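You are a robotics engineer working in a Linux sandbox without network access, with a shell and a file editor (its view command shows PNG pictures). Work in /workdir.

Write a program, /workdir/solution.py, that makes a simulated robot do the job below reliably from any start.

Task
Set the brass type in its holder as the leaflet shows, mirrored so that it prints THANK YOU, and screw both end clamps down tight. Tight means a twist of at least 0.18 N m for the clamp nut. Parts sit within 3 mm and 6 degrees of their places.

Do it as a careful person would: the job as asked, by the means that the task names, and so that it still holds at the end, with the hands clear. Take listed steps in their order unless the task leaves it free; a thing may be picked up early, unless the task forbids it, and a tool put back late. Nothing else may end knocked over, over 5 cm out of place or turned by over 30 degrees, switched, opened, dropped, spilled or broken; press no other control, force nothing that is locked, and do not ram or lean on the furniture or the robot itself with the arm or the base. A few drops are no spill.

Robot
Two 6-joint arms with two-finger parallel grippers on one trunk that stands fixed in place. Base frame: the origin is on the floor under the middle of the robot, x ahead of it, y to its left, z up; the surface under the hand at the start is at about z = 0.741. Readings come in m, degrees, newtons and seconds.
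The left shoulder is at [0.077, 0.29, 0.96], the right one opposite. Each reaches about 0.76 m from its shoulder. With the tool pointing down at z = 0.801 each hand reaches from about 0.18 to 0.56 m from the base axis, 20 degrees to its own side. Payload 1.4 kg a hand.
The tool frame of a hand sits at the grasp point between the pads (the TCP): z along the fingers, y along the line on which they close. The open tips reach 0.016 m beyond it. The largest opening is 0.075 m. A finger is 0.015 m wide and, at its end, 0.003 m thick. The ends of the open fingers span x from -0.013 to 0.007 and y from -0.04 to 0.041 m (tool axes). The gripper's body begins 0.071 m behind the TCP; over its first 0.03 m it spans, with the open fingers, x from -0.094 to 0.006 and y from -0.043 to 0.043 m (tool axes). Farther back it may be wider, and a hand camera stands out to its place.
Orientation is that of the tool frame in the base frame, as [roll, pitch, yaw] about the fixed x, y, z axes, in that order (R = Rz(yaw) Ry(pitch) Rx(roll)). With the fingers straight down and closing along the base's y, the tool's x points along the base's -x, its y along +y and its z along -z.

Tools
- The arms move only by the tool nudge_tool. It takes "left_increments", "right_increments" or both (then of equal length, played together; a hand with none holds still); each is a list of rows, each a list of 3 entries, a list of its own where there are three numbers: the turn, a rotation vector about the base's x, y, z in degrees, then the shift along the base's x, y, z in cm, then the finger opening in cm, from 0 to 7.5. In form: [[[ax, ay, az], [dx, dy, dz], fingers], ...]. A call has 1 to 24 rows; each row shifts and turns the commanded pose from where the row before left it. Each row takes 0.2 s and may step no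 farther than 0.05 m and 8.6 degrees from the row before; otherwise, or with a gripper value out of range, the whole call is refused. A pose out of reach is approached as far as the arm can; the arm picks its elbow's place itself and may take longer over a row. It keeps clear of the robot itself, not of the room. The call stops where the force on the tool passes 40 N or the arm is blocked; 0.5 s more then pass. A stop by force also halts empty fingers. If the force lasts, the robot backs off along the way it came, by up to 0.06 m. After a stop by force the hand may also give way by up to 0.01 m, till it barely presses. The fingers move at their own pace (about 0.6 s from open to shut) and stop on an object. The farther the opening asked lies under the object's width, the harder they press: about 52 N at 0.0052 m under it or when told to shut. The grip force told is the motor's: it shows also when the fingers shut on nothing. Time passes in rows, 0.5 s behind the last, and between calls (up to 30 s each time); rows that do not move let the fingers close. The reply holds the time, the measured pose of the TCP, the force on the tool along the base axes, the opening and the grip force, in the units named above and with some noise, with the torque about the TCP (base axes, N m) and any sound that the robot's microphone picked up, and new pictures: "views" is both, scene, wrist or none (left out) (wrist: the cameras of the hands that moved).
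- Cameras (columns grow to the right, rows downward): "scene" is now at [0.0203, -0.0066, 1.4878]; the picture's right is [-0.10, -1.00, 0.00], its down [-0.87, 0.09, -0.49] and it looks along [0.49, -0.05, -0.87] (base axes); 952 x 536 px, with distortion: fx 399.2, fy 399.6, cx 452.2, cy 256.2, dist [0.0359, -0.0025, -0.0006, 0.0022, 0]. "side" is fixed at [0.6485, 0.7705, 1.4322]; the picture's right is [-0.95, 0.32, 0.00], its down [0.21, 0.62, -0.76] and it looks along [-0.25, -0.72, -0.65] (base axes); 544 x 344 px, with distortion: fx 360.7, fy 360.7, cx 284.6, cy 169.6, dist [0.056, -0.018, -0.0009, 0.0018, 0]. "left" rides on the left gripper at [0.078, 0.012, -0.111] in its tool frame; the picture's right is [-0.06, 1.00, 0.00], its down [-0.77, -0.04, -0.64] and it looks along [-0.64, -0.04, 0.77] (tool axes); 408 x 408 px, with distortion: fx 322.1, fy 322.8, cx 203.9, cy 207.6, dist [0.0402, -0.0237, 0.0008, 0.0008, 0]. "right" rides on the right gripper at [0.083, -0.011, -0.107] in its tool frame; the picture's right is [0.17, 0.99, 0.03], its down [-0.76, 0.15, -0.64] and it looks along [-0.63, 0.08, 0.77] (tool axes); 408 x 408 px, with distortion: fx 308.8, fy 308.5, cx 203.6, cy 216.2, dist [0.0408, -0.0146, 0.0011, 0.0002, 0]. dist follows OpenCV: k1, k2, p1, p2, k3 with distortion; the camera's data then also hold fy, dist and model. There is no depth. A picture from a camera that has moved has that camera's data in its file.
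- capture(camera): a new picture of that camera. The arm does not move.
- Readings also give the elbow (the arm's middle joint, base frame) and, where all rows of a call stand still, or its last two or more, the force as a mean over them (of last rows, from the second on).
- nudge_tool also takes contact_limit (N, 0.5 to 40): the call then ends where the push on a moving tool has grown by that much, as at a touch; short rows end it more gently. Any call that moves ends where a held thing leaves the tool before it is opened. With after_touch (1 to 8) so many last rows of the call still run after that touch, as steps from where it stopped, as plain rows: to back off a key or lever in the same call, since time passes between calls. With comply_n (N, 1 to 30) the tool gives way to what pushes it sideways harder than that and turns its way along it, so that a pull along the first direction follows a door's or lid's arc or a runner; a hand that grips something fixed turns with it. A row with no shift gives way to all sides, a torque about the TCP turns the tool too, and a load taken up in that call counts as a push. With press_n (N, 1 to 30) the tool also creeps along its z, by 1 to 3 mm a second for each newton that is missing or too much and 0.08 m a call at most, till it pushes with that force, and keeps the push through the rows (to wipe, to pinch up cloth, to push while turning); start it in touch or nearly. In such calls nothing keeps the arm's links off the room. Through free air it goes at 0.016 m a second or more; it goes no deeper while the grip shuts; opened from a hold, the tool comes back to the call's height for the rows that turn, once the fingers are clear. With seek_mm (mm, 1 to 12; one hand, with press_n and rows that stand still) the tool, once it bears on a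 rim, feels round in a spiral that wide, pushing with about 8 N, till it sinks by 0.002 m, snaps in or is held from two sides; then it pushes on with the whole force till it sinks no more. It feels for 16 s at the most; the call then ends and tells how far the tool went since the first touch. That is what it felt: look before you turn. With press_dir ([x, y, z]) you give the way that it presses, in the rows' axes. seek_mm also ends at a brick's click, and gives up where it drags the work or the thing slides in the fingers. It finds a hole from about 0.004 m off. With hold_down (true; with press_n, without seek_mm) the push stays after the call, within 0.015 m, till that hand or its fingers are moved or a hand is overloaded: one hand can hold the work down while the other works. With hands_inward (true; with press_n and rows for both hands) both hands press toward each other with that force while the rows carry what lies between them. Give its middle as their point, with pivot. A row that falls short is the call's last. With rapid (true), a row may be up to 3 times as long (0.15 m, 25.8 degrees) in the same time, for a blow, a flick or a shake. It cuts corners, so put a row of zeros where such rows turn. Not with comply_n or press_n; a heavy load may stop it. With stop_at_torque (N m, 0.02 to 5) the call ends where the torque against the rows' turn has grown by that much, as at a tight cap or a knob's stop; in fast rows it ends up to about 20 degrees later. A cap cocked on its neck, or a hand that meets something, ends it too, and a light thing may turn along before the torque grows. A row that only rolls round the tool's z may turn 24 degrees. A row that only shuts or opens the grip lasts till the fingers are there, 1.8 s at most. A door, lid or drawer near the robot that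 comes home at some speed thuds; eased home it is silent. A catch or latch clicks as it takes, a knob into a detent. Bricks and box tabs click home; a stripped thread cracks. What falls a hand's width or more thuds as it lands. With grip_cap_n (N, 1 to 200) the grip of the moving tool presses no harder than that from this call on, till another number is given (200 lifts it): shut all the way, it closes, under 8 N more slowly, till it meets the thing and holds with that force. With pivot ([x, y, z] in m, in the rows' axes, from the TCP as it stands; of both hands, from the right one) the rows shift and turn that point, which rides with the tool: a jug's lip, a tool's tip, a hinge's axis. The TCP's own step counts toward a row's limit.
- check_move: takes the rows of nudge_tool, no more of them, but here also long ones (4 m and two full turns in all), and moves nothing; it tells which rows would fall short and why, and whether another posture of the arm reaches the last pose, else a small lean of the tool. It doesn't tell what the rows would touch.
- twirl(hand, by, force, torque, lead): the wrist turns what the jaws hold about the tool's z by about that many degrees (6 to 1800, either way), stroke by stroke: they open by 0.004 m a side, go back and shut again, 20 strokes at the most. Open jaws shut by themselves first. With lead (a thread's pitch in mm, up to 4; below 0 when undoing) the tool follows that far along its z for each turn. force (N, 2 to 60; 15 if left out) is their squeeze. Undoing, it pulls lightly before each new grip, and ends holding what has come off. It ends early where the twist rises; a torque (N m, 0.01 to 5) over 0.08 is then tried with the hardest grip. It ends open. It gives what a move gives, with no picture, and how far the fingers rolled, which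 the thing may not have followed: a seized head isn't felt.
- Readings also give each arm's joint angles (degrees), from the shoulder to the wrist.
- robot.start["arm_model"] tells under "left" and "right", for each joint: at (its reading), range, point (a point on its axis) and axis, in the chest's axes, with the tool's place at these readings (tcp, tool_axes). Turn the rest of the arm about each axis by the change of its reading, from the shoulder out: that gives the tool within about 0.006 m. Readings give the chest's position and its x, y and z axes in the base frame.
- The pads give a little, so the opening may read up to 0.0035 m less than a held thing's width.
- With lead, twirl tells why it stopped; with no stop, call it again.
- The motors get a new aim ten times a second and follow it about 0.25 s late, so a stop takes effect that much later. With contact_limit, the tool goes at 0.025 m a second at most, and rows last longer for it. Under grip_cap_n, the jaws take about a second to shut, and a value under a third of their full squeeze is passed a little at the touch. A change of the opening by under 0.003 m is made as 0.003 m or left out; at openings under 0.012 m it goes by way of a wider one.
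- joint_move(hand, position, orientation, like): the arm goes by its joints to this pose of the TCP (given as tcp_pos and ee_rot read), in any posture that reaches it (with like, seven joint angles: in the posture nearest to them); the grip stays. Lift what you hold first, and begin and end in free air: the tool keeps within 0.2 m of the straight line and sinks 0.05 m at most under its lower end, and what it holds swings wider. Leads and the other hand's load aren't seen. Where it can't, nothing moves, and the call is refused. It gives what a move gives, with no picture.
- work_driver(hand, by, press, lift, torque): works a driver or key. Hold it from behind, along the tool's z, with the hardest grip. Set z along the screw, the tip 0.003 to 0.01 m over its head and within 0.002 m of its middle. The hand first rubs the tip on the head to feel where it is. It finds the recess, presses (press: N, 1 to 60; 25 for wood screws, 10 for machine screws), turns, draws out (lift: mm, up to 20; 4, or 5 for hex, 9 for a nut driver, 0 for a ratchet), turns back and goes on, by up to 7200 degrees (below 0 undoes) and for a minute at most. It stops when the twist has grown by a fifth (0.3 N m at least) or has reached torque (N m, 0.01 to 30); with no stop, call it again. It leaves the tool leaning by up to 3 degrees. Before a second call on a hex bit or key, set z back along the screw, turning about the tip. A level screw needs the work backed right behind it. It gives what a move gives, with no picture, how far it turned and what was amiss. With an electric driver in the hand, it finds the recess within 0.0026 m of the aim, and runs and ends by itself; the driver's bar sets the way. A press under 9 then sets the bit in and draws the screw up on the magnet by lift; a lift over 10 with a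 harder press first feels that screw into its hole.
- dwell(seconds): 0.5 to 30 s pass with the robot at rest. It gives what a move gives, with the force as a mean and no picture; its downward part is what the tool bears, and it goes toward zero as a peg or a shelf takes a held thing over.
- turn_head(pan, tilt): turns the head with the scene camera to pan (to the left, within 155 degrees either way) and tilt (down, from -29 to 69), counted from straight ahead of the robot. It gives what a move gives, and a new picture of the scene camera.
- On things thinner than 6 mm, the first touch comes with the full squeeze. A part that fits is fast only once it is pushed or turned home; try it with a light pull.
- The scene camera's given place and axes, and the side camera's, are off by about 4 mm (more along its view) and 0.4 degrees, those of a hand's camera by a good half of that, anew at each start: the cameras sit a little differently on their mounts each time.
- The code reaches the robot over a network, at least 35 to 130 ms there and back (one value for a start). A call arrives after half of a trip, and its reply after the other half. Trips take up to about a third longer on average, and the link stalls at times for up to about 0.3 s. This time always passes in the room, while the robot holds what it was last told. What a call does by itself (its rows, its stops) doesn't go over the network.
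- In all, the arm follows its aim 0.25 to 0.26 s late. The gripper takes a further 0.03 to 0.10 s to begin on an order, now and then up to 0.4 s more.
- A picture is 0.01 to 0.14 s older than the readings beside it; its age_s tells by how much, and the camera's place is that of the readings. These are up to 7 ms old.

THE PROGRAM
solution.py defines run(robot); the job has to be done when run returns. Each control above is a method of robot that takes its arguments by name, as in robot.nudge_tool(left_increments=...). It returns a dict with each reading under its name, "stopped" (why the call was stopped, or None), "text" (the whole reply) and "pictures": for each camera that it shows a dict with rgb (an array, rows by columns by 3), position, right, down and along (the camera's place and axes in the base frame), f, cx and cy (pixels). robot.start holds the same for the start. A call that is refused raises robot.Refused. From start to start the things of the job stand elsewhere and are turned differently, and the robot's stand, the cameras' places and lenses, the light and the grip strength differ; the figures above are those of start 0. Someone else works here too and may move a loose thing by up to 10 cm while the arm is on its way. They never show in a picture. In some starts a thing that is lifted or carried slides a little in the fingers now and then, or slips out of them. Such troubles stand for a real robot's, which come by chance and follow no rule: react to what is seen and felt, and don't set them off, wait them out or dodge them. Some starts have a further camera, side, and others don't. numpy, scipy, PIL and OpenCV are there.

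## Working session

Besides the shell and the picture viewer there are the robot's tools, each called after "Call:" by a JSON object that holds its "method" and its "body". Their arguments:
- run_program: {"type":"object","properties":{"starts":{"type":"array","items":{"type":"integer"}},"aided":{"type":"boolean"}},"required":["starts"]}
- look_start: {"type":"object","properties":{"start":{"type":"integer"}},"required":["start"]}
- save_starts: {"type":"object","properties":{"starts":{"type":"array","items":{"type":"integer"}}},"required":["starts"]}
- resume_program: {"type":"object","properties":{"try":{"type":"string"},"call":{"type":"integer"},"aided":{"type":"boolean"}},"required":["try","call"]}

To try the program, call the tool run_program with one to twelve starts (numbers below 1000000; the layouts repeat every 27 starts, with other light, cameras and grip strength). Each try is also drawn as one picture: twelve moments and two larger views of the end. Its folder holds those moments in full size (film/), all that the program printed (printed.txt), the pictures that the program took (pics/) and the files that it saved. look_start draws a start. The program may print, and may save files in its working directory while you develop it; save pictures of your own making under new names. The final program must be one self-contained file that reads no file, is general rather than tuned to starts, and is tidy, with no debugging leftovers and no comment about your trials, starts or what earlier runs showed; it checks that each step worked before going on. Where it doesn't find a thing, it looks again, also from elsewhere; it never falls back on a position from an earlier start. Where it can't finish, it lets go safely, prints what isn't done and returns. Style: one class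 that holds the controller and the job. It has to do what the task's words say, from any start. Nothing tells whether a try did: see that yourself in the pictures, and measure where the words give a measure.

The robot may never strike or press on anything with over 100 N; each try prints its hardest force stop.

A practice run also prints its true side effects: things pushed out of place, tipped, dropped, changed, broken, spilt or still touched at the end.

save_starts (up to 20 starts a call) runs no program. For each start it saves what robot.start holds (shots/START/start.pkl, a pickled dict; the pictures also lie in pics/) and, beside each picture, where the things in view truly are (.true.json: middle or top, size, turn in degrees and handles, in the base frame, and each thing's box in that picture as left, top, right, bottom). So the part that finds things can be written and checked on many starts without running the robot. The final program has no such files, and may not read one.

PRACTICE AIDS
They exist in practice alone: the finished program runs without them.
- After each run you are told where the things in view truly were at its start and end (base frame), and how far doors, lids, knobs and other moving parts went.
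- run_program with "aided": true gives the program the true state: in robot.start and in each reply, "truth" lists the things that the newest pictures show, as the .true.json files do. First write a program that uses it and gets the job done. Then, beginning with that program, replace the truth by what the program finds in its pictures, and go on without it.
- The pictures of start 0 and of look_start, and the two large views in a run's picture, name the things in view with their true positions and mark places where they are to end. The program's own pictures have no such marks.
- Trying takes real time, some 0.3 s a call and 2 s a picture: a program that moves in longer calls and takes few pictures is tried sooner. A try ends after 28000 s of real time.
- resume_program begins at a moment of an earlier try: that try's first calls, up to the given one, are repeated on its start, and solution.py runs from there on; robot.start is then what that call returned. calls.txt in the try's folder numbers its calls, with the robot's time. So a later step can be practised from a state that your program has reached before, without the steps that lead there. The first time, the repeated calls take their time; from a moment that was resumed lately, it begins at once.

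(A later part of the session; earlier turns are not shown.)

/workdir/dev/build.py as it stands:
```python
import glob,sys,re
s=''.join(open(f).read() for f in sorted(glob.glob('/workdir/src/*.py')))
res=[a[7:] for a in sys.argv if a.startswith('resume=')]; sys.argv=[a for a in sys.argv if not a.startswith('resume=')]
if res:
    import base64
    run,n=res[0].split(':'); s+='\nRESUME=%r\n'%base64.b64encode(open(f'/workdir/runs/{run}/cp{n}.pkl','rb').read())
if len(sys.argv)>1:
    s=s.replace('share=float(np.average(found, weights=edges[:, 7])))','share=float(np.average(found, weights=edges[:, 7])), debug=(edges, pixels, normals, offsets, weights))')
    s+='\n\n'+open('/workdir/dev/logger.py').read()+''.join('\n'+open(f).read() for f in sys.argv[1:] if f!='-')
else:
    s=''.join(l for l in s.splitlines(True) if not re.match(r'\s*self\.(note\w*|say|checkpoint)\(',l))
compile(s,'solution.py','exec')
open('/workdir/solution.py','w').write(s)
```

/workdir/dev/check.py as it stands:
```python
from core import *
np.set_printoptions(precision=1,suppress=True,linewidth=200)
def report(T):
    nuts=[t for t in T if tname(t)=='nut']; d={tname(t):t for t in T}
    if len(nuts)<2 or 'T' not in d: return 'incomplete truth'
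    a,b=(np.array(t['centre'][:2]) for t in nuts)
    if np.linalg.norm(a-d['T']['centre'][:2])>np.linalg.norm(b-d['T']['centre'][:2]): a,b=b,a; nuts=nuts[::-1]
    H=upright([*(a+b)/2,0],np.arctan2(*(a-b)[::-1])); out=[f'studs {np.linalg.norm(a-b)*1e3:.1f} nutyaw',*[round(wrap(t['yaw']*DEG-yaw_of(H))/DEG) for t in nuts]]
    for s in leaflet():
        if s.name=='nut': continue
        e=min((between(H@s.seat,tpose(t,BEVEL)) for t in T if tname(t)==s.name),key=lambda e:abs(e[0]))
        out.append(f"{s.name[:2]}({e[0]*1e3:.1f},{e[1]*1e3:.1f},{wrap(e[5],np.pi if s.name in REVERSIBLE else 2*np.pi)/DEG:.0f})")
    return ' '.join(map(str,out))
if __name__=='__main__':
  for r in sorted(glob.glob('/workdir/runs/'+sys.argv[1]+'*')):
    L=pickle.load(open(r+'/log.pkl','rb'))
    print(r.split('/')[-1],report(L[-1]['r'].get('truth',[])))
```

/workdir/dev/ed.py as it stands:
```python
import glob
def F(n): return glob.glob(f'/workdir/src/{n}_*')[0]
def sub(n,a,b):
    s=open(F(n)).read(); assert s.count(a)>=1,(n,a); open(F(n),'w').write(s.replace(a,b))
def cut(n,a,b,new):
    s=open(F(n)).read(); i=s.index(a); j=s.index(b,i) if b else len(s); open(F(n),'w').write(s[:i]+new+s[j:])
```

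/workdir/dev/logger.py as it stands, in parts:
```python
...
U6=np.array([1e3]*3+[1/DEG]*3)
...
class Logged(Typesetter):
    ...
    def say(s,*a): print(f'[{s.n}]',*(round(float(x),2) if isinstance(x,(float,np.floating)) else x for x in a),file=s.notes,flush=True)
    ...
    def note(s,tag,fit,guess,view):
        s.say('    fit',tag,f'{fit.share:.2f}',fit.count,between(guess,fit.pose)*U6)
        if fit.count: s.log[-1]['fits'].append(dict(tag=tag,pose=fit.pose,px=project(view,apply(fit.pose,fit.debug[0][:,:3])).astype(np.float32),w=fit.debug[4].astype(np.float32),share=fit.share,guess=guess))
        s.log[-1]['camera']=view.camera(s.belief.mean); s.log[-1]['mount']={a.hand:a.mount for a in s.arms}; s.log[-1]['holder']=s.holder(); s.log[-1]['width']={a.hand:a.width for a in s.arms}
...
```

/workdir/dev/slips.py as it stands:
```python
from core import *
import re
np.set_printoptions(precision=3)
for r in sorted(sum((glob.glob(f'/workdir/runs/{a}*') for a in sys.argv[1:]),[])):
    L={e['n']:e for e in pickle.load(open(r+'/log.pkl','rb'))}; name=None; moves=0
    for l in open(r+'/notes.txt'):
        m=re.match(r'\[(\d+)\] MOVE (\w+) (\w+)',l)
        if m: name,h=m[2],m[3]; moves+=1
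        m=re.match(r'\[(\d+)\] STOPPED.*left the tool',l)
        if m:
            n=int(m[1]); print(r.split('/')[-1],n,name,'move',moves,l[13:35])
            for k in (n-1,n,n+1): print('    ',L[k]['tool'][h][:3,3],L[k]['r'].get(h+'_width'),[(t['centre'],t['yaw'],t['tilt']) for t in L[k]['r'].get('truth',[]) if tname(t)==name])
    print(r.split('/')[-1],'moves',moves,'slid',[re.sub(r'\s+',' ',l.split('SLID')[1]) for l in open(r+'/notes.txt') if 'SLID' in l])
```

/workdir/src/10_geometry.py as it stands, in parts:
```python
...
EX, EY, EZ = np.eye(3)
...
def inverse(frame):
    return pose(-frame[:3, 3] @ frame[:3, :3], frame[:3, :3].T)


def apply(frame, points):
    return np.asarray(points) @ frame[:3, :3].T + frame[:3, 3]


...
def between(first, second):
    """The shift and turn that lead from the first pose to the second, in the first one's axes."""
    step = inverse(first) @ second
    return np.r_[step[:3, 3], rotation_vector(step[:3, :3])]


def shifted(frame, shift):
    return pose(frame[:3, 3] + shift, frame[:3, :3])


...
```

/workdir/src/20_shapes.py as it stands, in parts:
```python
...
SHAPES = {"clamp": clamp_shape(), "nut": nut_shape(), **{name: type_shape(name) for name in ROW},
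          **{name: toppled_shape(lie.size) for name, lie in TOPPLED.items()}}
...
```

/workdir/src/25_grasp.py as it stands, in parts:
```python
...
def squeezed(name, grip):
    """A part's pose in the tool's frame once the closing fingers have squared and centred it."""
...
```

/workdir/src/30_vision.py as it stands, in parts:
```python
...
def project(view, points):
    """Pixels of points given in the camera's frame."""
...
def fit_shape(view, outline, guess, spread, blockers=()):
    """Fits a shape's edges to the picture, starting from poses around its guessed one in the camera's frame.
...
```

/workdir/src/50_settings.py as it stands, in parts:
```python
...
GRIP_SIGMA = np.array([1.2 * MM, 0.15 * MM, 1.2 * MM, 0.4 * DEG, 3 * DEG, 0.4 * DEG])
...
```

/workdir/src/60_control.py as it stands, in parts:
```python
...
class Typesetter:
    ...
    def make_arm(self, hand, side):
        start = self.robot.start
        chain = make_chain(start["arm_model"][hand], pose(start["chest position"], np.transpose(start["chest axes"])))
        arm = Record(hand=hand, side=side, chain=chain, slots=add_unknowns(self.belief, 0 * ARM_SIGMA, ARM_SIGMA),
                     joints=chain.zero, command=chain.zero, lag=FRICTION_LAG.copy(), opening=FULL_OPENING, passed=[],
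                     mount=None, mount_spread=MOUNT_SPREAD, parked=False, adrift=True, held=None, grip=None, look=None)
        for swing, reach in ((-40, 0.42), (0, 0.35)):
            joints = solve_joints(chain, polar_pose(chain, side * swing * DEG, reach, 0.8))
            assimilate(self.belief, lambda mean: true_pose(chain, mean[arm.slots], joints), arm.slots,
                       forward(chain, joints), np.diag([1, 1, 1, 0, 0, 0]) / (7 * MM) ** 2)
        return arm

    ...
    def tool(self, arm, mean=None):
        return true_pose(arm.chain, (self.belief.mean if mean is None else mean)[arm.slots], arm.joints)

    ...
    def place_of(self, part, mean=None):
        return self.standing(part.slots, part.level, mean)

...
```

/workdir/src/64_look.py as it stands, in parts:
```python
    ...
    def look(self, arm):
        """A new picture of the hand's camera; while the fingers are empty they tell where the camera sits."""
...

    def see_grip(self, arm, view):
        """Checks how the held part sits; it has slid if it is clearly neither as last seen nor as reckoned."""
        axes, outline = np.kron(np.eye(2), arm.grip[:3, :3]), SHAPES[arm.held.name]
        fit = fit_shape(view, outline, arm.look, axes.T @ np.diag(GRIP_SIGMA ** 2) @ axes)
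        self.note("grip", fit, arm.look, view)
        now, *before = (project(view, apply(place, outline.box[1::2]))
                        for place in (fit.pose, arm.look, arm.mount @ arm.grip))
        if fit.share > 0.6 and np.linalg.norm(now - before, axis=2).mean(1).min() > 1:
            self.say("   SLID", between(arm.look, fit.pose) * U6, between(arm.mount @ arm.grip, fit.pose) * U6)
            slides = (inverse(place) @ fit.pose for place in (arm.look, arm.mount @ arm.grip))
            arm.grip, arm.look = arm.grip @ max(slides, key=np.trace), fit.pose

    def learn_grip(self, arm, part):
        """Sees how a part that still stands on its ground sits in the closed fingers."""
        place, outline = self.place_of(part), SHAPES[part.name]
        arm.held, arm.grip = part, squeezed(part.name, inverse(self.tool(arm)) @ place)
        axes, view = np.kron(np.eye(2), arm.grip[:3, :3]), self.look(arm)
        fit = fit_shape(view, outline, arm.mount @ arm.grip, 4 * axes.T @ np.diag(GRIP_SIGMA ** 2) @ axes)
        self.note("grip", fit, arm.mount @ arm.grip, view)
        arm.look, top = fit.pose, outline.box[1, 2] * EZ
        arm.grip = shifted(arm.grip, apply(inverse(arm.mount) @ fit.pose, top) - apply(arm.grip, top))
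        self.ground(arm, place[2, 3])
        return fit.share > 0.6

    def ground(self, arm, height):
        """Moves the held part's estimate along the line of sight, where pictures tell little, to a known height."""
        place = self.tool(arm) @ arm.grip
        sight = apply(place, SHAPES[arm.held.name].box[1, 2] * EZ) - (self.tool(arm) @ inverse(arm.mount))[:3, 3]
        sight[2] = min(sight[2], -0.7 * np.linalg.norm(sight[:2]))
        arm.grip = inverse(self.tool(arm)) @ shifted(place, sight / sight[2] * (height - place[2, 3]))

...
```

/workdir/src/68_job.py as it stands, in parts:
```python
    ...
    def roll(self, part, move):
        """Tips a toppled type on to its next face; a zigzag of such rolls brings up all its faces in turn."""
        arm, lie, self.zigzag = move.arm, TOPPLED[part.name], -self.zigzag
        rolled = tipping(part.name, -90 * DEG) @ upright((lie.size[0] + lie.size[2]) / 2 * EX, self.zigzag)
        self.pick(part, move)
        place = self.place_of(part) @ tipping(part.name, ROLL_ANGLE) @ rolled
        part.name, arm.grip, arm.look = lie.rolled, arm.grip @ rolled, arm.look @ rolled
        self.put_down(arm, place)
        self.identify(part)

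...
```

```bash
cd /workdir/dev; python3 - <<'E'
from ed import *
cut(64,"    def see_grip(","    def ground(",'''    def see_grip(self, arm, view):
        """Checks how the held part sits; it has slid if it is clearly neither as first seen nor as it then stood."""
        axes, outline = np.kron(np.eye(2), arm.grip[:3, :3]), SHAPES[arm.held.name]
        fit = fit_shape(view, outline, arm.looks[0], axes.T @ np.diag(GRIP_SIGMA ** 2) @ axes)
        self.note("grip", fit, arm.looks[0], view)
        now, *before = (project(view, apply(place, outline.box[1::2])) for place in (fit.pose, *arm.looks))
        if fit.share > 0.6 and np.linalg.norm(now - before, axis=2).mean(1).min() > 1:
            slide = max((inverse(place) @ fit.pose for place in arm.looks), key=np.trace)
            self.say("   SLID", between(np.eye(4), slide) * U6)
            arm.grip, arm.looks = arm.grip @ slide, arm.looks @ slide

    def learn_grip(self, arm, part):
        """Sees how a part that still stands on its ground sits in the closed fingers."""
        place, outline = self.place_of(part), SHAPES[part.name]
        arm.held, arm.grip = part, squeezed(part.name, inverse(self.tool(arm)) @ place)
        axes, view, top = np.kron(np.eye(2), arm.grip[:3, :3]), self.look(arm), outline.box[1, 2] * EZ
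        fit = fit_shape(view, outline, arm.mount @ arm.grip, 4 * axes.T @ np.diag(GRIP_SIGMA ** 2) @ axes)
        self.note("grip", fit, arm.mount @ arm.grip, view)
        arm.grip = shifted(arm.grip, apply(inverse(arm.mount) @ fit.pose, top) - apply(arm.grip, top))
        arm.looks = np.array([fit.pose, arm.mount @ arm.grip])
        self.ground(arm, place[2, 3])

''')
sub(60,"grip=None, look=None)","grip=None, looks=None)")
sub(68,"arm.grip, arm.look = lie.rolled, arm.grip @ rolled, arm.look @ rolled","arm.grip, arm.looks = lie.rolled, arm.grip @ rolled, arm.looks @ rolled")
E
cd ..; grep -n "arm.look\b" src/*; python3 dev/build.py -
```

```text
(no output)
```

Call:
{"method": "run_program", "body": {"starts": [68,55,47,53,147,54,33,39,35,56,57,58], "aided": true}}

```text
start 68: the program ran to its end; ended at 1989 s after 1392 calls; force stops 0; side effects: none; picture: runs/039_start68/film.png
truly, at the start (base frame, m): letter t type middle [0.638, 0.343, 0.755], turned 99.0 degrees; letter h type middle [0.327, -0.001, 0.755], turned -42.0 degrees; letter a type middle [0.539, -0.058, 0.755], turned 46.0 degrees; letter n type middle [0.604, 0.104, 0.755], turned -154.0 degrees; letter k type middle [0.548, 0.059, 0.755], turned 167.0 degrees; heart type middle [0.389, 0.027, 0.755], turned 174.0 degrees; letter y type middle [0.593, -0.346, 0.755], turned 155.0 degrees; letter o type middle [0.456, 0.367, 0.755], turned -98.0 degrees; letter u type middle [0.315, -0.068, 0.755], turned -1.0 degrees; end clamp middle [0.431, -0.236, 0.749], turned 74.0 degrees; end clamp middle [0.523, 0.17, 0.749], turned -61.0 degrees; clamp nut middle [0.316, 0.14, 0.75], turned 100.0 degrees; clamp nut middle [0.417, -0.303, 0.75], turned 4.0 degrees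; proof card middle [0.728, -0.236, 0.85], turned -93.0 degrees
truly, at the end (base frame, m): letter t type middle [0.451, -0.009, 0.767], turned -93.0 degrees; letter h type middle [0.452, 0.007, 0.767], turned 87.0 degrees; letter a type middle [0.452, 0.025, 0.767], turned -93.0 degrees; letter n type middle [0.454, 0.043, 0.767], turned 87.0 degrees; letter k type middle [0.454, 0.06, 0.767], turned -92.0 degrees; heart type middle [0.455, 0.079, 0.767], turned -92.0 degrees; letter y type middle [0.456, 0.099, 0.767], turned -92.0 degrees; letter o type middle [0.457, 0.118, 0.767], turned 88.0 degrees; letter u type middle [0.458, 0.137, 0.767], turned -92.0 degrees; end clamp middle [0.459, 0.172, 0.761], turned 88.0 degrees; end clamp middle [0.449, -0.042, 0.761], turned -93.0 degrees; clamp nut middle [0.449, -0.055, 0.773], turned -25.0 degrees; clamp nut middle [0.459, 0.184, 0.773], turned -78.0 degrees
Setback: stopped in row 9 (right hand): the held thing left the tool; the commanded pose is now the measured one
Setback: the clamp did not go into its seat
The type is set and both clamps are tight.
calls 1392 pics 196 t 1989 real 1992 cpu 52

start 55: the program ran to its end; ended at 1168 s after 838 calls; force stops 0; side effects: none; picture: runs/039_start55/film.png
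truly, at the start (base frame, m): letter t type middle [0.521, -0.174, 0.75], turned -25.0 degrees; letter h type middle [0.403, -0.1, 0.75], turned 166.0 degrees; letter a type middle [0.511, 0.405, 0.75], turned -177.0 degrees; letter n type middle [0.54, 0.335, 0.75], turned -124.0 degrees; letter k type middle [0.386, 0.085, 0.75], turned 124.0 degrees; heart type middle [0.581, -0.155, 0.75], turned -24.0 degrees; letter y type middle [0.585, 0.132, 0.75], turned 126.0 degrees; letter o type middle [0.654, 0.224, 0.75], turned -45.0 degrees; letter u type middle [0.568, 0.171, 0.75], turned -171.0 degrees; end clamp middle [0.429, 0.037, 0.744], turned -71.0 degrees; end clamp middle [0.573, 0.469, 0.744], turned 119.0 degrees; clamp nut middle [0.441, -0.132, 0.745], turned -153.0 degrees; clamp nut middle [0.54, -0.254, 0.745], turned 118.0 degrees
truly, at the end (base frame, m): letter t type middle [0.484, 0.012, 0.762], turned -97.0 degrees; letter h type middle [0.486, 0.028, 0.762], turned -97.0 degrees; letter a type middle [0.488, 0.046, 0.762], turned -97.0 degrees; letter n type middle [0.49, 0.063, 0.762], turned 83.0 degrees; letter k type middle [0.492, 0.08, 0.762], turned -96.0 degrees; heart type middle [0.494, 0.099, 0.762], turned -96.0 degrees; letter y type middle [0.497, 0.119, 0.762], turned -97.0 degrees; letter o type middle [0.657, 0.223, 0.75], turned -44.0 degrees; letter u type middle [0.568, 0.171, 0.75], turned -171.0 degrees; end clamp middle [0.481, -0.022, 0.756], turned -97.0 degrees; end clamp middle [0.573, 0.469, 0.744], turned 119.0 degrees; clamp nut middle [0.479, -0.034, 0.768], turned 18.0 degrees; clamp nut middle [0.54, -0.254, 0.745], turned 118.0 degrees; glitter jar middle [0.657, -0.541, 0.767], turned -122.0 degrees
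Setback: the O was not gripped
Setback: the O was not gripped
Setback: the O was not gripped
Setback: the O was not gripped
Setback: the O was not gripped
Setback: the O was not gripped
Setback: the O was not gripped
Setback: the O was not gripped
Setback: the O was not gripped
Setback: the O was not gripped
Not done: O, U, clamp, nut
calls 838 pics 124 t 1168 real 1130 cpu 44

start 47: the program ran to its end; ended at 1372 s after 1017 calls; force stops 0; side effects: none; picture: runs/039_start47/film.png
truly, at the start (base frame, m): letter t type middle [0.453, -0.308, 0.742], turned -101.0 degrees; letter h type middle [0.446, 0.489, 0.742], turned 116.0 degrees; letter a type middle [0.442, -0.098, 0.742], turned -42.0 degrees; letter n type middle [0.334, -0.048, 0.742], turned 179.0 degrees; letter k type middle [0.448, 0.268, 0.742], turned -8.0 degrees; heart type middle [0.492, 0.226, 0.742], turned 162.0 degrees; letter y type middle [0.522, 0.32, 0.742], turned 108.0 degrees; letter o type middle [0.236, 0.11, 0.742], turned -54.0 degrees; letter u type middle [0.346, -0.203, 0.742], turned -39.0 degrees; end clamp middle [0.357, 0.148, 0.736], turned -138.0 degrees; end clamp middle [0.547, 0.098, 0.736], turned -117.0 degrees; clamp nut middle [0.494, -0.18, 0.737], turned -166.0 degrees; clamp nut middle [0.558, 0.002, 0.737], turned 138.0 degrees; leaflet middle [0.664, 0.36, 0.863], turned -84.0 degrees
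truly, at the end (base frame, m): letter t type middle [0.462, 0.009, 0.754], turned -84.0 degrees; letter h type middle [0.461, 0.025, 0.754], turned -84.0 degrees; letter a type middle [0.459, 0.043, 0.754], turned -84.0 degrees; letter n type middle [0.457, 0.061, 0.754], turned -84.0 degrees; letter k type middle [0.456, 0.079, 0.754], turned -85.0 degrees; heart type middle [0.454, 0.097, 0.754], turned -85.0 degrees; letter y type middle [0.452, 0.117, 0.754], turned -85.0 degrees; letter o type middle [0.234, 0.112, 0.742], turned -63.0 degrees; letter u type middle [0.346, -0.203, 0.742], turned -39.0 degrees; end clamp middle [0.465, -0.024, 0.748], turned -84.0 degrees; end clamp middle [0.547, 0.098, 0.736], turned -117.0 degrees; clamp nut middle [0.467, -0.037, 0.76], turned 17.0 degrees; clamp nut middle [0.558, 0.002, 0.737], turned 138.0 degrees; leaflet middle [0.664, 0.36, 0.863], turned -84.0 degrees
Setback: the H is not where it was
Setback: the O was not gripped
Setback: the O was not gripped
Setback: the O is turned otherwise than it seemed
Setback: the O was not gripped
Setback: the O was not gripped
Setback: the O was not gripped
Setback: the O was not gripped
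Setback: the O was not gripped
Setback: the O was not gripped
Setback: the O was not gripped
Not done: O, U, clamp, nut
calls 1017 pics 139 t 1372 real 1384 cpu 53

start 53: the program ran to its end; ended at 2125 s after 1406 calls; force stops 0; side effects: none; picture: runs/039_start53/film.png
truly, at the start (base frame, m): letter t type middle [0.611, -0.201, 0.743], turned 106.0 degrees; letter h type middle [0.538, 0.051, 0.743], turned -54.0 degrees; letter a type middle [0.409, -0.451, 0.743], turned 117.0 degrees; letter n type middle [0.527, -0.011, 0.743], turned 146.0 degrees; letter k type middle [0.58, -0.386, 0.743], turned 112.0 degrees; heart type middle [0.482, 0.204, 0.743], turned -160.0 degrees; letter y type middle [0.587, -0.115, 0.743], turned 5.0 degrees; letter o type middle [0.535, 0.129, 0.743], turned -131.0 degrees; letter u type middle [0.588, 0.036, 0.743], turned -172.0 degrees; end clamp middle [0.324, -0.305, 0.737], turned -44.0 degrees; end clamp middle [0.539, -0.317, 0.737], turned 10.0 degrees; clamp nut middle [0.366, 0.145, 0.737], turned 89.0 degrees; clamp nut middle [0.529, -0.275, 0.737], turned -91.0 degrees; proof card middle [0.748, -0.183, 0.838], turned -83.0 degrees
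truly, at the end (base frame, m): letter t type middle [0.457, -0.067, 0.755], turned -86.0 degrees; letter h type middle [0.456, -0.05, 0.755], turned -86.0 degrees; letter a type middle [0.454, -0.033, 0.755], turned -86.0 degrees; letter n type middle [0.453, -0.015, 0.755], turned 94.0 degrees; letter k type middle [0.452, 0.002, 0.755], turned -86.0 degrees; heart type middle [0.451, 0.021, 0.755], turned -86.0 degrees; letter y type middle [0.45, 0.04, 0.755], turned -86.0 degrees; letter o type middle [0.448, 0.059, 0.755], turned 94.0 degrees; letter u type middle [0.447, 0.078, 0.755], turned -86.0 degrees; end clamp middle [0.459, -0.1, 0.749], turned -86.0 degrees; end clamp middle [0.445, 0.113, 0.749], turned 93.0 degrees; clamp nut middle [0.444, 0.126, 0.76], turned 4.0 degrees; clamp nut middle [0.46, -0.113, 0.76], turned 94.0 degrees
Setback: the heart is not where it was
Setback: stopped in row 7 (right hand): the held thing left the tool; the commanded pose is now the measured one
The type is set and both clamps are tight.
calls 1406 pics 205 t 2124 real 2138 cpu 57

start 147: the program ran to its end; ended at 1930 s after 1290 calls; force stops 0; side effects: none; picture: runs/039_start147/film.png
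truly, at the start (base frame, m): letter t type middle [0.465, -0.002, 0.749], turned 127.0 degrees; letter h type middle [0.706, 0.021, 0.749], turned 133.0 degrees; letter a type middle [0.384, -0.001, 0.749], turned -121.0 degrees; letter n type middle [0.651, 0.283, 0.749], turned -75.0 degrees; letter k type middle [0.555, -0.167, 0.749], turned -80.0 degrees; heart type middle [0.645, 0.146, 0.749], turned -129.0 degrees; letter y type middle [0.418, 0.298, 0.749], turned 111.0 degrees; letter o type middle [0.513, -0.305, 0.749], turned 126.0 degrees; letter u type middle [0.6, 0.299, 0.749], turned -168.0 degrees; end clamp middle [0.505, -0.398, 0.742], turned 85.0 degrees; end clamp middle [0.453, 0.083, 0.742], turned -151.0 degrees; clamp nut middle [0.486, 0.373, 0.743], turned 103.0 degrees; clamp nut middle [0.394, -0.21, 0.743], turned 157.0 degrees
truly, at the end (base frame, m): letter t type middle [0.538, -0.058, 0.761], turned -95.0 degrees; letter h type middle [0.54, -0.042, 0.761], turned 85.0 degrees; letter a type middle [0.542, -0.024, 0.761], turned -95.0 degrees; letter n type middle [0.544, -0.005, 0.761], turned -95.0 degrees; letter k type middle [0.545, 0.013, 0.761], turned -96.0 degrees; heart type middle [0.547, 0.032, 0.761], turned -96.0 degrees; letter y type middle [0.549, 0.051, 0.761], turned -96.0 degrees; letter o type middle [0.55, 0.07, 0.761], turned -96.0 degrees; letter u type middle [0.552, 0.088, 0.761], turned -96.0 degrees; end clamp middle [0.536, -0.091, 0.754], turned -95.0 degrees; end clamp middle [0.556, 0.122, 0.754], turned 85.0 degrees; clamp nut middle [0.556, 0.134, 0.766], turned 10.0 degrees; clamp nut middle [0.534, -0.104, 0.766], turned -60.0 degrees
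Setback: the heart is not where it was
The type is set and both clamps are tight.
calls 1290 pics 189 t 1930 real 1916 cpu 59

start 54: the program ran to its end; ended at 1888 s after 1323 calls; force stops 0; side effects: none; picture: runs/039_start54/film.png
truly, at the start (base frame, m): letter t type middle [0.441, 0.245, 0.752], turned -104.0 degrees; letter h type middle [0.341, -0.052, 0.752], turned 72.0 degrees; letter a type middle [0.357, 0.162, 0.752], turned 87.0 degrees; letter n type middle [0.454, -0.304, 0.752], turned 43.0 degrees; letter k type middle [0.259, -0.16, 0.752], turned 57.0 degrees; heart type middle [0.606, 0.135, 0.752], turned -130.0 degrees; letter y type middle [0.614, -0.141, 0.752], turned -157.0 degrees; letter o type middle [0.536, -0.016, 0.752], turned -7.0 degrees; letter u type middle [0.465, 0.355, 0.752], turned -119.0 degrees; end clamp middle [0.339, -0.099, 0.746], turned -20.0 degrees; end clamp middle [0.309, 0.184, 0.746], turned -151.0 degrees; clamp nut middle [0.578, -0.199, 0.747], turned 157.0 degrees; clamp nut middle [0.337, 0.075, 0.747], turned -122.0 degrees; proof card middle [0.741, -0.192, 0.847], turned -85.0 degrees
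truly, at the end (base frame, m): letter t type middle [0.442, -0.059, 0.764], turned -91.0 degrees; letter h type middle [0.442, -0.042, 0.764], turned 89.0 degrees; letter a type middle [0.443, -0.025, 0.764], turned -91.0 degrees; letter n type middle [0.443, -0.007, 0.764], turned 89.0 degrees; letter k type middle [0.443, 0.01, 0.764], turned -91.0 degrees; heart type middle [0.443, 0.029, 0.764], turned -91.0 degrees; letter y type middle [0.443, 0.049, 0.764], turned -91.0 degrees; letter o type middle [0.444, 0.068, 0.764], turned 89.0 degrees; letter u type middle [0.444, 0.086, 0.764], turned -90.0 degrees; end clamp middle [0.444, 0.122, 0.758], turned 89.0 degrees; end clamp middle [0.442, -0.092, 0.758], turned -91.0 degrees; clamp nut middle [0.444, 0.134, 0.77], turned 75.0 degrees; clamp nut middle [0.442, -0.105, 0.77], turned 25.0 degrees; glitter jar middle [0.651, -0.606, 0.769], turned -133.0 degrees
Setback: the clamp did not go into its seat
The type is set and both clamps are tight.
calls 1323 pics 187 t 1888 real 1841 cpu 49

start 33: the program ran to its end; ended at 1706 s after 1115 calls; force stops 0; side effects: none; picture: runs/039_start33/film.png
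truly, at the start (base frame, m): letter t type middle [0.542, 0.374, 0.746], turned 69.0 degrees; letter h type middle [0.646, 0.335, 0.746], turned -29.0 degrees; letter a type middle [0.423, 0.123, 0.746], turned 171.0 degrees; letter n type middle [0.369, -0.02, 0.746], turned 24.0 degrees; letter k type middle [0.374, 0.403, 0.746], turned -89.0 degrees; heart type middle [0.637, 0.124, 0.746], turned 59.0 degrees; letter y type middle [0.583, 0.106, 0.746], turned 169.0 degrees; letter o type middle [0.559, 0.34, 0.746], turned -67.0 degrees; letter u type middle [0.383, 0.109, 0.746], turned -92.0 degrees; end clamp middle [0.37, -0.128, 0.74], turned 14.0 degrees; end clamp middle [0.419, 0.339, 0.74], turned 61.0 degrees; clamp nut middle [0.501, -0.135, 0.74], turned 47.0 degrees; clamp nut middle [0.697, -0.096, 0.74], turned 103.0 degrees
truly, at the end (base frame, m): letter t type middle [0.531, 0.055, 0.758], turned -89.0 degrees; letter h type middle [0.531, 0.071, 0.758], turned -89.0 degrees; letter a type middle [0.531, 0.089, 0.758], turned -89.0 degrees; letter n type middle [0.531, 0.107, 0.758], turned -89.0 degrees; letter k type middle [0.53, 0.124, 0.758], turned -89.0 degrees; heart type middle [0.53, 0.143, 0.758], turned -90.0 degrees; letter y type middle [0.531, 0.163, 0.758], turned -89.0 degrees; letter o type middle [0.53, 0.182, 0.758], turned 91.0 degrees; letter u type middle [0.53, 0.201, 0.758], turned -89.0 degrees; end clamp middle [0.53, 0.235, 0.752], turned 90.0 degrees; end clamp middle [0.531, 0.021, 0.752], turned -89.0 degrees; clamp nut middle [0.53, 0.248, 0.763], turned 8.0 degrees; clamp nut middle [0.531, 0.009, 0.763], turned -64.0 degrees
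The type is set and both clamps are tight.
calls 1115 pics 159 t 1706 real 1717 cpu 39

start 39: the program ran to its end; ended at 1596 s after 1070 calls; force stops 0; side effects: none; picture: runs/039_start39/film.png
truly, at the start (base frame, m): letter t type middle [0.465, -0.002, 0.749], turned 127.0 degrees; letter h type middle [0.706, 0.021, 0.749], turned 133.0 degrees; letter a type middle [0.384, -0.001, 0.749], turned -121.0 degrees; letter n type middle [0.651, 0.283, 0.749], turned -75.0 degrees; letter k type middle [0.555, -0.167, 0.749], turned -80.0 degrees; heart type middle [0.645, 0.146, 0.749], turned -129.0 degrees; letter y type middle [0.418, 0.298, 0.749], turned 111.0 degrees; letter o type middle [0.513, -0.305, 0.749], turned 126.0 degrees; letter u type middle [0.6, 0.299, 0.749], turned -168.0 degrees; end clamp middle [0.505, -0.398, 0.742], turned 85.0 degrees; end clamp middle [0.453, 0.083, 0.742], turned -151.0 degrees; clamp nut middle [0.486, 0.373, 0.743], turned 103.0 degrees; clamp nut middle [0.394, -0.21, 0.743], turned 157.0 degrees
truly, at the end (base frame, m): letter t type middle [0.538, -0.058, 0.761], turned -95.0 degrees; letter h type middle [0.54, -0.041, 0.761], turned 85.0 degrees; letter a type middle [0.542, -0.023, 0.761], turned -95.0 degrees; letter n type middle [0.548, 0.038, 0.761], turned 162.0 degrees; letter k type middle [0.555, -0.167, 0.749], turned -80.0 degrees; heart type middle [0.324, -0.001, 0.749], turned -135.0 degrees; letter y type middle [0.418, 0.298, 0.749], turned 111.0 degrees; letter o type middle [0.513, -0.305, 0.749], turned 126.0 degrees; letter u type middle [0.6, 0.299, 0.749], turned -168.0 degrees; end clamp middle [0.536, -0.091, 0.754], turned -95.0 degrees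; end clamp middle [0.453, 0.083, 0.742], turned -151.0 degrees; clamp nut middle [0.486, 0.373, 0.743], turned 103.0 degrees; clamp nut middle [0.534, -0.104, 0.766], turned -31.0 degrees
Setback: stopped in row 1 (right hand): the held thing left the tool; the commanded pose is now the measured one
Setback: stopped in row 16 (left hand): the held thing left the tool; the commanded pose is now the measured one
Setback: the N was not found
Setback: the N was not found
Setback: the N was not found
Setback: the N was not found
Setback: the N was not found
Setback: the N was not found
Setback: the N was not found
Setback: the N was not found
Setback: the N was not found
Not done: N, K, heart, Y, O, U, clamp, nut
calls 1070 pics 248 t 1596 real 1595 cpu 96

start 35: the program ran to its end; ended at 1772 s after 1166 calls; force stops 0; side effects: none; picture: runs/039_start35/film.png
truly, at the start (base frame, m): letter t type middle [0.695, -0.02, 0.753], turned 56.0 degrees; letter h type middle [0.571, -0.057, 0.753], turned 4.0 degrees; letter a type middle [0.478, 0.292, 0.753], turned 24.0 degrees; letter n type middle [0.55, 0.035, 0.753], turned 6.0 degrees; letter k type middle [0.378, -0.095, 0.753], turned 120.0 degrees; heart type middle [0.571, -0.18, 0.753], turned 38.0 degrees; letter y type middle [0.366, 0.054, 0.753], turned 128.0 degrees; letter o type middle [0.516, 0.168, 0.753], turned -70.0 degrees; letter u type middle [0.394, 0.241, 0.753], turned 104.0 degrees; end clamp middle [0.569, -0.383, 0.746], turned 156.0 degrees; end clamp middle [0.539, 0.277, 0.746], turned -139.0 degrees; clamp nut middle [0.413, -0.211, 0.747], turned -16.0 degrees; clamp nut middle [0.503, -0.393, 0.747], turned 163.0 degrees; proof card middle [0.725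, -0.271, 0.848], turned -93.0 degrees
truly, at the end (base frame, m): letter t type middle [0.48, -0.074, 0.765], turned -91.0 degrees; letter h type middle [0.48, -0.058, 0.765], turned 89.0 degrees; letter a type middle [0.481, -0.04, 0.765], turned -92.0 degrees; letter n type middle [0.481, -0.022, 0.765], turned -92.0 degrees; letter k type middle [0.481, -0.005, 0.765], turned -92.0 degrees; heart type middle [0.482, 0.014, 0.765], turned -91.0 degrees; letter y type middle [0.482, 0.033, 0.765], turned -91.0 degrees; letter o type middle [0.483, 0.053, 0.765], turned -92.0 degrees; letter u type middle [0.483, 0.072, 0.765], turned -92.0 degrees; end clamp middle [0.479, -0.108, 0.758], turned -91.0 degrees; end clamp middle [0.484, 0.106, 0.758], turned 89.0 degrees; clamp nut middle [0.478, -0.121, 0.77], turned 162.0 degrees; clamp nut middle [0.484, 0.118, 0.77], turned 73.0 degrees
The type is set and both clamps are tight.
calls 1166 pics 165 t 1772 real 1775 cpu 38

start 56: the program ran to its end; ended at 1692 s after 1078 calls; force stops 0; side effects: none; picture: runs/039_start56/film.png
truly, at the start (base frame, m): letter t type middle [0.328, -0.044, 0.753], turned 154.0 degrees; letter h type middle [0.581, 0.067, 0.753], turned 82.0 degrees; letter a type middle [0.425, -0.025, 0.753], turned -116.0 degrees; letter n type middle [0.61, -0.333, 0.753], turned -32.0 degrees; letter k type middle [0.437, -0.252, 0.753], turned -79.0 degrees; heart type middle [0.556, -0.146, 0.753], turned 53.0 degrees; letter y type middle [0.403, 0.05, 0.753], turned -108.0 degrees; letter o type middle [0.335, 0.004, 0.753], turned 135.0 degrees; letter u type middle [0.625, -0.171, 0.753], turned 36.0 degrees; end clamp middle [0.348, -0.296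, 0.747], turned 103.0 degrees; end clamp middle [0.505, 0.29, 0.747], turned 108.0 degrees; clamp nut middle [0.607, -0.396, 0.747], turned 67.0 degrees; clamp nut middle [0.529, -0.283, 0.747], turned -168.0 degrees
truly, at the end (base frame, m): letter t type middle [0.482, -0.113, 0.765], turned -90.0 degrees; letter h type middle [0.482, -0.097, 0.765], turned -90.0 degrees; letter a type middle [0.482, -0.079, 0.765], turned -90.0 degrees; letter n type middle [0.482, -0.061, 0.765], turned 90.0 degrees; letter k type middle [0.397, -0.217, 0.753], turned -149.0 degrees; heart type middle [0.556, -0.146, 0.753], turned 53.0 degrees; letter y type middle [0.403, 0.05, 0.753], turned -108.0 degrees; letter o type middle [0.335, 0.004, 0.753], turned 135.0 degrees; letter u type middle [0.625, -0.171, 0.753], turned 36.0 degrees; end clamp middle [0.482, -0.147, 0.759], turned -90.0 degrees; end clamp middle [0.505, 0.29, 0.747], turned 108.0 degrees; clamp nut middle [0.607, -0.396, 0.747], turned 67.0 degrees; clamp nut middle [0.482, -0.16, 0.77], turned -103.0 degrees
Setback: stopped in row 8 (left hand): the held thing left the tool; the commanded pose is now the measured one
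Setback: stopped in row 5 (right hand): the held thing left the tool; the commanded pose is now the measured one
Setback: the K was not found
Setback: the K was not found
Setback: the K was not found
Setback: the K was not found
Setback: the K was not found
Setback: the K was not found
Setback: the K was not found
Setback: the K was not found
Setback: the K was not found
Not done: K, heart, Y, O, U, clamp, nut
calls 1078 pics 263 t 1692 real 1621 cpu 91

start 57: the program ran to its end; ended at 1703 s after 1131 calls; force stops 0; side effects: none; picture: runs/039_start57/film.png
truly, at the start (base frame, m): letter t type middle [0.398, 0.42, 0.747], turned -90.0 degrees; letter h type middle [0.353, 0.064, 0.747], turned -177.0 degrees; letter a type middle [0.316, -0.056, 0.747], turned 141.0 degrees; letter n type middle [0.62, -0.204, 0.747], turned 106.0 degrees; letter k type middle [0.65, 0.042, 0.747], turned 93.0 degrees; heart type middle [0.286, 0.28, 0.747], turned -47.0 degrees; letter y type middle [0.538, 0.287, 0.747], turned -102.0 degrees; letter o type middle [0.545, 0.153, 0.747], turned 60.0 degrees; letter u type middle [0.363, 0.165, 0.747], turned 152.0 degrees; end clamp middle [0.538, 0.206, 0.741], turned -167.0 degrees; end clamp middle [0.402, -0.234, 0.741], turned 18.0 degrees; clamp nut middle [0.494, -0.155, 0.741], turned 92.0 degrees; clamp nut middle [0.393, 0.002, 0.741], turned 112.0 degrees; leaflet middle [0.706, 0.398, 0.868], turned -91.0 degrees
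truly, at the end (base frame, m): letter t type middle [0.454, 0.019, 0.759], turned -83.0 degrees; letter h type middle [0.452, 0.035, 0.759], turned -83.0 degrees; letter a type middle [0.45, 0.053, 0.759], turned -83.0 degrees; letter n type middle [0.448, 0.071, 0.759], turned -83.0 degrees; letter k type middle [0.446, 0.088, 0.759], turned -83.0 degrees; heart type middle [0.443, 0.108, 0.759], turned -84.0 degrees; letter y type middle [0.441, 0.128, 0.759], turned -84.0 degrees; letter o type middle [0.439, 0.146, 0.759], turned -83.0 degrees; letter u type middle [0.437, 0.164, 0.759], turned -83.0 degrees; end clamp middle [0.433, 0.199, 0.753], turned 96.0 degrees; end clamp middle [0.458, -0.014, 0.753], turned -83.0 degrees; clamp nut middle [0.432, 0.211, 0.764], turned 9.0 degrees; clamp nut middle [0.459, -0.027, 0.764], turned -94.0 degrees; leaflet middle [0.706, 0.398, 0.868], turned -91.0 degrees
The type is set and both clamps are tight.
calls 1131 pics 161 t 1703 real 1700 cpu 46

start 58: the program ran to its end; ended at 2112 s after 1454 calls; force stops 0; side effects: none; picture: runs/039_start58/film.png
truly, at the start (base frame, m): letter t type middle [0.573, -0.262, 0.743], turned 55.0 degrees; letter h type middle [0.533, 0.041, 0.743], turned -97.0 degrees; letter a type middle [0.358, 0.126, 0.743], turned 51.0 degrees; letter n type middle [0.544, -0.02, 0.743], turned -127.0 degrees; letter k type middle [0.519, 0.24, 0.743], turned 109.0 degrees; heart type middle [0.642, -0.007, 0.743], turned 74.0 degrees; letter y type middle [0.57, 0.208, 0.743], turned 79.0 degrees; letter o type middle [0.35, -0.167, 0.743], turned -3.0 degrees; letter u type middle [0.582, -0.187, 0.743], turned -108.0 degrees; end clamp middle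 [0.439, -0.182, 0.737], turned -122.0 degrees; end clamp middle [0.581, 0.098, 0.737], turned 165.0 degrees; clamp nut middle [0.622, -0.135, 0.737], turned -177.0 degrees; clamp nut middle [0.538, -0.162, 0.737], turned -79.0 degrees
truly, at the end (base frame, m): letter t type middle [0.49, -0.017, 0.755], turned -87.0 degrees; letter h type middle [0.489, -0.001, 0.755], turned -87.0 degrees; letter a type middle [0.488, 0.017, 0.755], turned -87.0 degrees; letter n type middle [0.487, 0.035, 0.755], turned -87.0 degrees; letter k type middle [0.486, 0.054, 0.755], turned -88.0 degrees; heart type middle [0.485, 0.073, 0.755], turned -87.0 degrees; letter y type middle [0.484, 0.093, 0.755], turned -88.0 degrees; letter o type middle [0.484, 0.112, 0.755], turned -88.0 degrees; letter u type middle [0.483, 0.13, 0.755], turned -87.0 degrees; end clamp middle [0.492, -0.05, 0.749], turned -87.0 degrees; end clamp middle [0.481, 0.165, 0.749], turned 93.0 degrees; clamp nut middle [0.48, 0.177, 0.76], turned 93.0 degrees; clamp nut middle [0.492, -0.062, 0.76], turned 151.0 degrees
Setback: the clamp did not go into its seat
Setback: stopped in row 10 (left hand): the held thing left the tool; the commanded pose is now the measured one
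The type is set and both clamps are tight.
calls 1454 pics 199 t 2112 real 2057 cpu 52
```

```bash
cd /workdir/dev; python3 check.py 039 | cut -c1-260; python3 slips.py 038 039 | grep -v " moves " | cut -c1-200; python3 - <<'E'
import glob,re,collections,numpy as np
D=collections.defaultdict(list)
for r in sorted(glob.glob('/workdir/runs/03[2479]*')):
    for l in open(r+'/notes.txt'):
        m=re.match(r'\[(\d+)\] MOVE (\w+) (\w+) (\S+) (\S+)',l)
        if m: name,lean=m[2],float(m[5])
        m=re.match(r'\[(\d+)\]   width (\S+) (\S+)',l)
        if m: D[name,float(m[3])].append(round(float(m[2])-float(m[3]),1))
for k,v in sorted(D.items()): print(k,len(v),np.percentile(v,[0,10,50,90,100]).round(1), sorted(v) if k[0]=='O' else '')
E
```

```text
039_start147 studs 239.0 nutyaw 35 105 cl(-0.9,0.9,0) T(-0.4,-0.3,0) H(0.2,0.3,0) A(0.1,0.6,0) N(-0.6,0.8,0) K(-1.2,0.2,-1) he(-1.1,0.4,-1) Y(-0.4,0.7,-1) O(-0.7,-0.1,-1) U(-0.4,0.3,-1) cl(0.3,-1.0,0)
039_start33 studs 239.0 nutyaw 26 98 cl(0.3,0.2,1) T(-0.2,0.2,1) H(0.5,0.3,1) A(0.5,0.3,1) N(0.9,0.4,1) K(1.3,-0.5,1) he(1.5,-0.4,-0) Y(1.3,0.6,1) O(1.0,-0.3,1) U(0.4,-0.2,1) cl(-0.7,0.0,-0)
039_start35 studs 239.1 nutyaw -107 164 cl(-0.7,0.8,0) T(-1.2,0.8,0) H(-0.5,0.4,0) A(-0.5,1.0,-1) N(-0.2,0.5,-1) K(0.3,0.1,-1) he(0.5,0.6,0) Y(1.3,0.1,0) O(-0.0,0.6,-1) U(-0.6,0.2,-1) cl(0.3,-0.2,0)
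039_start39 studs 479.4 nutyaw 53 -173 cl(-69.2,-73.3,-67) T(120.6,8.6,-11) H(120.6,12.3,-11) A(120.9,16.1,-11) N(79.2,28.1,66) K(301.3,14.6,4) he(132.2,-198.6,-51) Y(-136.1,-75.2,-165) O(492.1,-41.0,30) U(-81.7,106.0,-84) cl(-170.1,73.3,113)
039_start47 studs 99.0 nutyaw 174 -65 cl(-69.8,-0.9,73) T(-37.8,-44.3,73) H(-26.5,-59.4,73) A(-13.7,-76.7,73) N(-0.6,-94.0,73) K(10.8,-111.0,72) he(24.7,-128.3,72) Y(38.4,-147.5,72) O(259.5,-228.7,-86) U(299.1,104.9,118) cl(-52.0,84.6,-140)
039_start53 studs 239.5 nutyaw -180 90 cl(-0.5,-0.1,0) T(-0.1,0.1,0) H(-0.4,0.2,0) A(0.5,-0.6,0) N(0.9,-0.4,0) K(1.3,-0.3,0) he(1.5,-0.0,0) Y(2.2,0.2,0) O(1.9,-0.5,0) U(1.3,-0.2,0) cl(-0.5,-0.3,-1)
039_start54 studs 239.0 nutyaw 115 165 cl(-0.7,-0.2,-1) T(-0.2,-0.4,-1) H(-0.5,-0.5,-1) A(0.5,0.3,-1) N(0.8,0.2,-1) K(1.3,0.0,-1) he(1.6,-0.1,-1) Y(1.3,-0.3,-1) O(1.0,0.6,-1) U(1.4,0.4,0) cl(0.3,-0.2,-1)
039_start55 studs 228.3 nutyaw -87 13 cl(-5.9,-0.4,158) T(83.4,-17.1,158) H(115.0,-23.3,-22) A(149.8,-30.0,158) N(184.0,-36.5,-22) K(217.4,-43.0,159) he(254.4,-50.0,159) Y(292.6,-58.2,158) O(368.7,-240.2,31) U(360.9,-140.5,84) cl(-233.4,0.4,-22)
039_start56 studs 267.1 nutyaw 139 -51 cl(14.4,-0.3,152) T(101.3,-22.0,152) H(132.2,-29.5,-28) A(166.1,-37.9,152) N(200.4,-46.3,-28) K(119.8,101.8,93) he(127.3,-71.9,-65) Y(391.9,-28.5,134) O(401.8,53.1,17) U(129.8,-121.2,-82) cl(-253.7,0.3,-28)
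039_start57 studs 239.5 nutyaw -10 93 cl(-0.5,0.6,1) T(-0.3,0.2,1) H(0.3,0.0,1) A(0.3,0.1,1) N(0.5,0.1,1) K(0.9,0.0,1) he(-0.1,-0.7,-0) Y(-0.5,-0.4,-0) O(0.1,-0.4,1) U(0.5,-0.3,1) cl(0.5,0.3,-0)
039_start58 studs 239.3 nutyaw -122 -180 cl(0.4,0.6,0) T(0.9,0.3,0) H(1.5,0.1,0) A(1.5,-0.0,0) N(1.9,-0.1,0) K(0.3,-0.2,-1) he(0.5,-0.2,0) Y(0.2,-0.2,-1) O(-0.0,0.7,-1) U(0.4,0.6,0) cl(0.4,-0.4,0)
039_start68 studs 239.2 nutyaw 67 14 cl(-0.6,-0.7,-1) T(-0.2,0.1,-1) H(0.5,0.4,-1) A(0.5,-0.3,-1) N(0.8,0.9,-1) K(1.3,0.2,0) he(1.5,0.4,0) Y(1.2,0.6,0) O(0.9,0.8,0) U(0.3,1.0,0) cl(0.4,-0.4,0)
038_start33 69 nut move 1 stopped in row 9 (righ
     [ 0.69  -0.099  0.749] None [([0.501, -0.135, 0.74], 47.0, 0), ([0.697, -0.097, 0.741], 102.0, 1)]
     [ 0.689 -0.098  0.81 ] 0.0 [([0.501, -0.135, 0.74], 47.0, 0), ([0.686, -0.054, 0.74], -87.0, 180)]
     [ 0.689 -0.098  0.81 ] 0.0 [([0.501, -0.135, 0.74], 47.0, 0), ([0.686, -0.054, 0.74], -87.0, 180)]
039_start39 370 T move 5  stopped in row 1 (rig
     [ 0.516 -0.042  0.824] 0.0113 [([0.522, -0.044, 0.777], -126.0, 10)]
     [ 0.516 -0.042  0.824] 0.0 [([0.458, 0.016, 0.745], 140.0, 90)]
     [ 0.516 -0.042  0.824] 0.0 [([0.458, 0.016, 0.745], 140.0, 90)]
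039_start39 948 N move 10  stopped in row 16 (le
     [0.638 0.29  0.816] 0.0199 [([0.645, 0.28, 0.796], -60.0, 1)]
     [0.543 0.017 0.823] 0.0 [([0.548, 0.038, 0.761], 162.0, 122)]
     [0.543 0.017 0.823] 0.0 [([0.548, 0.038, 0.761], 162.0, 122)]
039_start53 737 Y move 12  stopped in row 7 (rig
     [ 0.581 -0.114  0.763] None [([0.587, -0.115, 0.743], 4.0, 0)]
     [ 0.581 -0.114  0.811] 0.0 [([0.582, -0.142, 0.742], 24.0, 90)]
     [ 0.581 -0.114  0.811] 0.0 [([0.582, -0.142, 0.742], 24.0, 90)]
039_start56 304 H move 4  stopped in row 8 (lef
     [0.578 0.066 0.77 ] None [([0.581, 0.068, 0.753], 81.0, 0)]
     [0.577 0.066 0.819] 0.0 [([0.592, 0.146, 0.752], -176.0, 90)]
     [0.577 0.066 0.819] 0.0 [([0.592, 0.146, 0.752], -176.0, 90)]
039_start56 831 K move 8  stopped in row 5 (rig
     [ 0.432 -0.251  0.826] 0.0199 [([0.434, -0.253, 0.808], -78.0, 0)]
     [ 0.464 -0.17   0.827] 0.0 [([0.329, -0.197, 0.75], -54.0, 90)]
     [ 0.464 -0.17   0.827] 0.0 [([0.329, -0.197, 0.75], -54.0, 90)]
039_start58 1097 clamp move 17 D stopped in row 10 (l
     [0.378 0.202 0.817] 0.0202 [([0.492, -0.05, 0.749], -87.0, 0), ([0.379, 0.194, 0.801], 94.0, 0)]
     [0.48  0.173 0.82 ] 0.0 [([0.492, -0.05, 0.749], -87.0, 0), ([0.409, 0.212, 0.737], 48.0, 180)]
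     [0.48  0.173 0.82 ] 0.0 [([0.492, -0.05, 0.749], -87.0, 0), ([0.409, 0.212, 0.737], 48.0, 180)]
039_start68 119 nut move 2  stopped in row 9 (rig
     [ 0.417 -0.306  0.76 ] None [([0.316, 0.14, 0.75], 100.0, 0), ([0.416, -0.303, 0.75], 3.0, 1)]
     [ 0.416 -0.306  0.824] 0.0 [([0.316, 0.14, 0.75], 100.0, 0), ([0.341, -0.344, 0.75], 11.0, 0)]
     [ 0.416 -0.306  0.823] 0.0 [([0.316, 0.14, 0.75], 100.0, 0), ([0.341, -0.344, 0.75], 11.0, 0)]
('A', 18.2) 1 [-0.9 -0.9 -0.9 -0.9 -0.9] 
('A', 21.0) 50 [-1.2 -1.1 -1.  -0.8 -0.7] 
('H', 17.0) 10 [-1.2 -1.1 -1.  -0.7 -0.7] 
('H', 21.0) 59 [-1.2 -1.1 -1.  -0.7  1.8] 
('K', 16.5) 8 [-1.3 -1.2 -1.  -0.8 -0.7] 
('K', 21.0) 53 [-1.2 -1.1 -1.  -0.8  1.6] 
('N', 17.6) 5 [-1.2 -1.1 -1.  -0.9 -0.9] 
('N', 21.0) 41 [-1.2 -1.2 -1.  -0.8 -0.7] 
('O', 18.9) 22 [-0.7 -0.5  1.2  7.9  7.9] [-0.7, -0.7, -0.7, 1.2, 1.2, 1.2, 1.2, 1.2, 1.2, 1.2, 1.2, 1.2, 7.8, 7.8, 7.8, 7.8, 7.8, 7.8, 7.8, 7.9, 7.9, 7.9]
('O', 21.0) 37 [-1.2 -1.1 -1.  -0.8 -0.7] [-1.2, -1.2, -1.2, -1.1, -1.1, -1.1, -1.1, -1.1, -1.1, -1.0, -1.0, -1.0, -1.0, -1.0, -1.0, -1.0, -1.0, -1.0, -1.0, -1.0, -1.0, -1.0, -1.0, -1.0, -0.9, -0.9, -0.9, -0.9, -0.9, -0.9, -0.8, -0.8, -0.8, -0.8, -0.8, -0.7, -0.7]
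('T', 15.5) 13 [-0.8 -0.7 -0.4 -0.3 -0.3] 
('T', 21.0) 55 [-1.2 -1.2 -1.  -0.7  1.6] 
('U', 17.1) 5 [-0.9 -0.9 -0.8 -0.7 -0.7] 
('U', 21.0) 40 [-1.2 -1.1 -1.  -0.8 -0.7] 
('Y', 17.6) 3 [-0.5 -0.5 -0.4 -0.2 -0.2] 
('Y', 21.0) 44 [-1.2 -1.1 -1.  -0.8  1.6] 
('clamp', 20.7) 87 [-1.  -0.9 -0.7 -0.5 -0.3] 
('clamp', 50.6) 13 [-1.1 -1.  -1.  -0.8  2.2] 
('heart', 21.0) 66 [-1.2 -1.1 -0.9 -0.7 -0.7] 
('nut', 25.4) 91 [-1.4 -1.3 -1.  -0.7 -0.6] 
```

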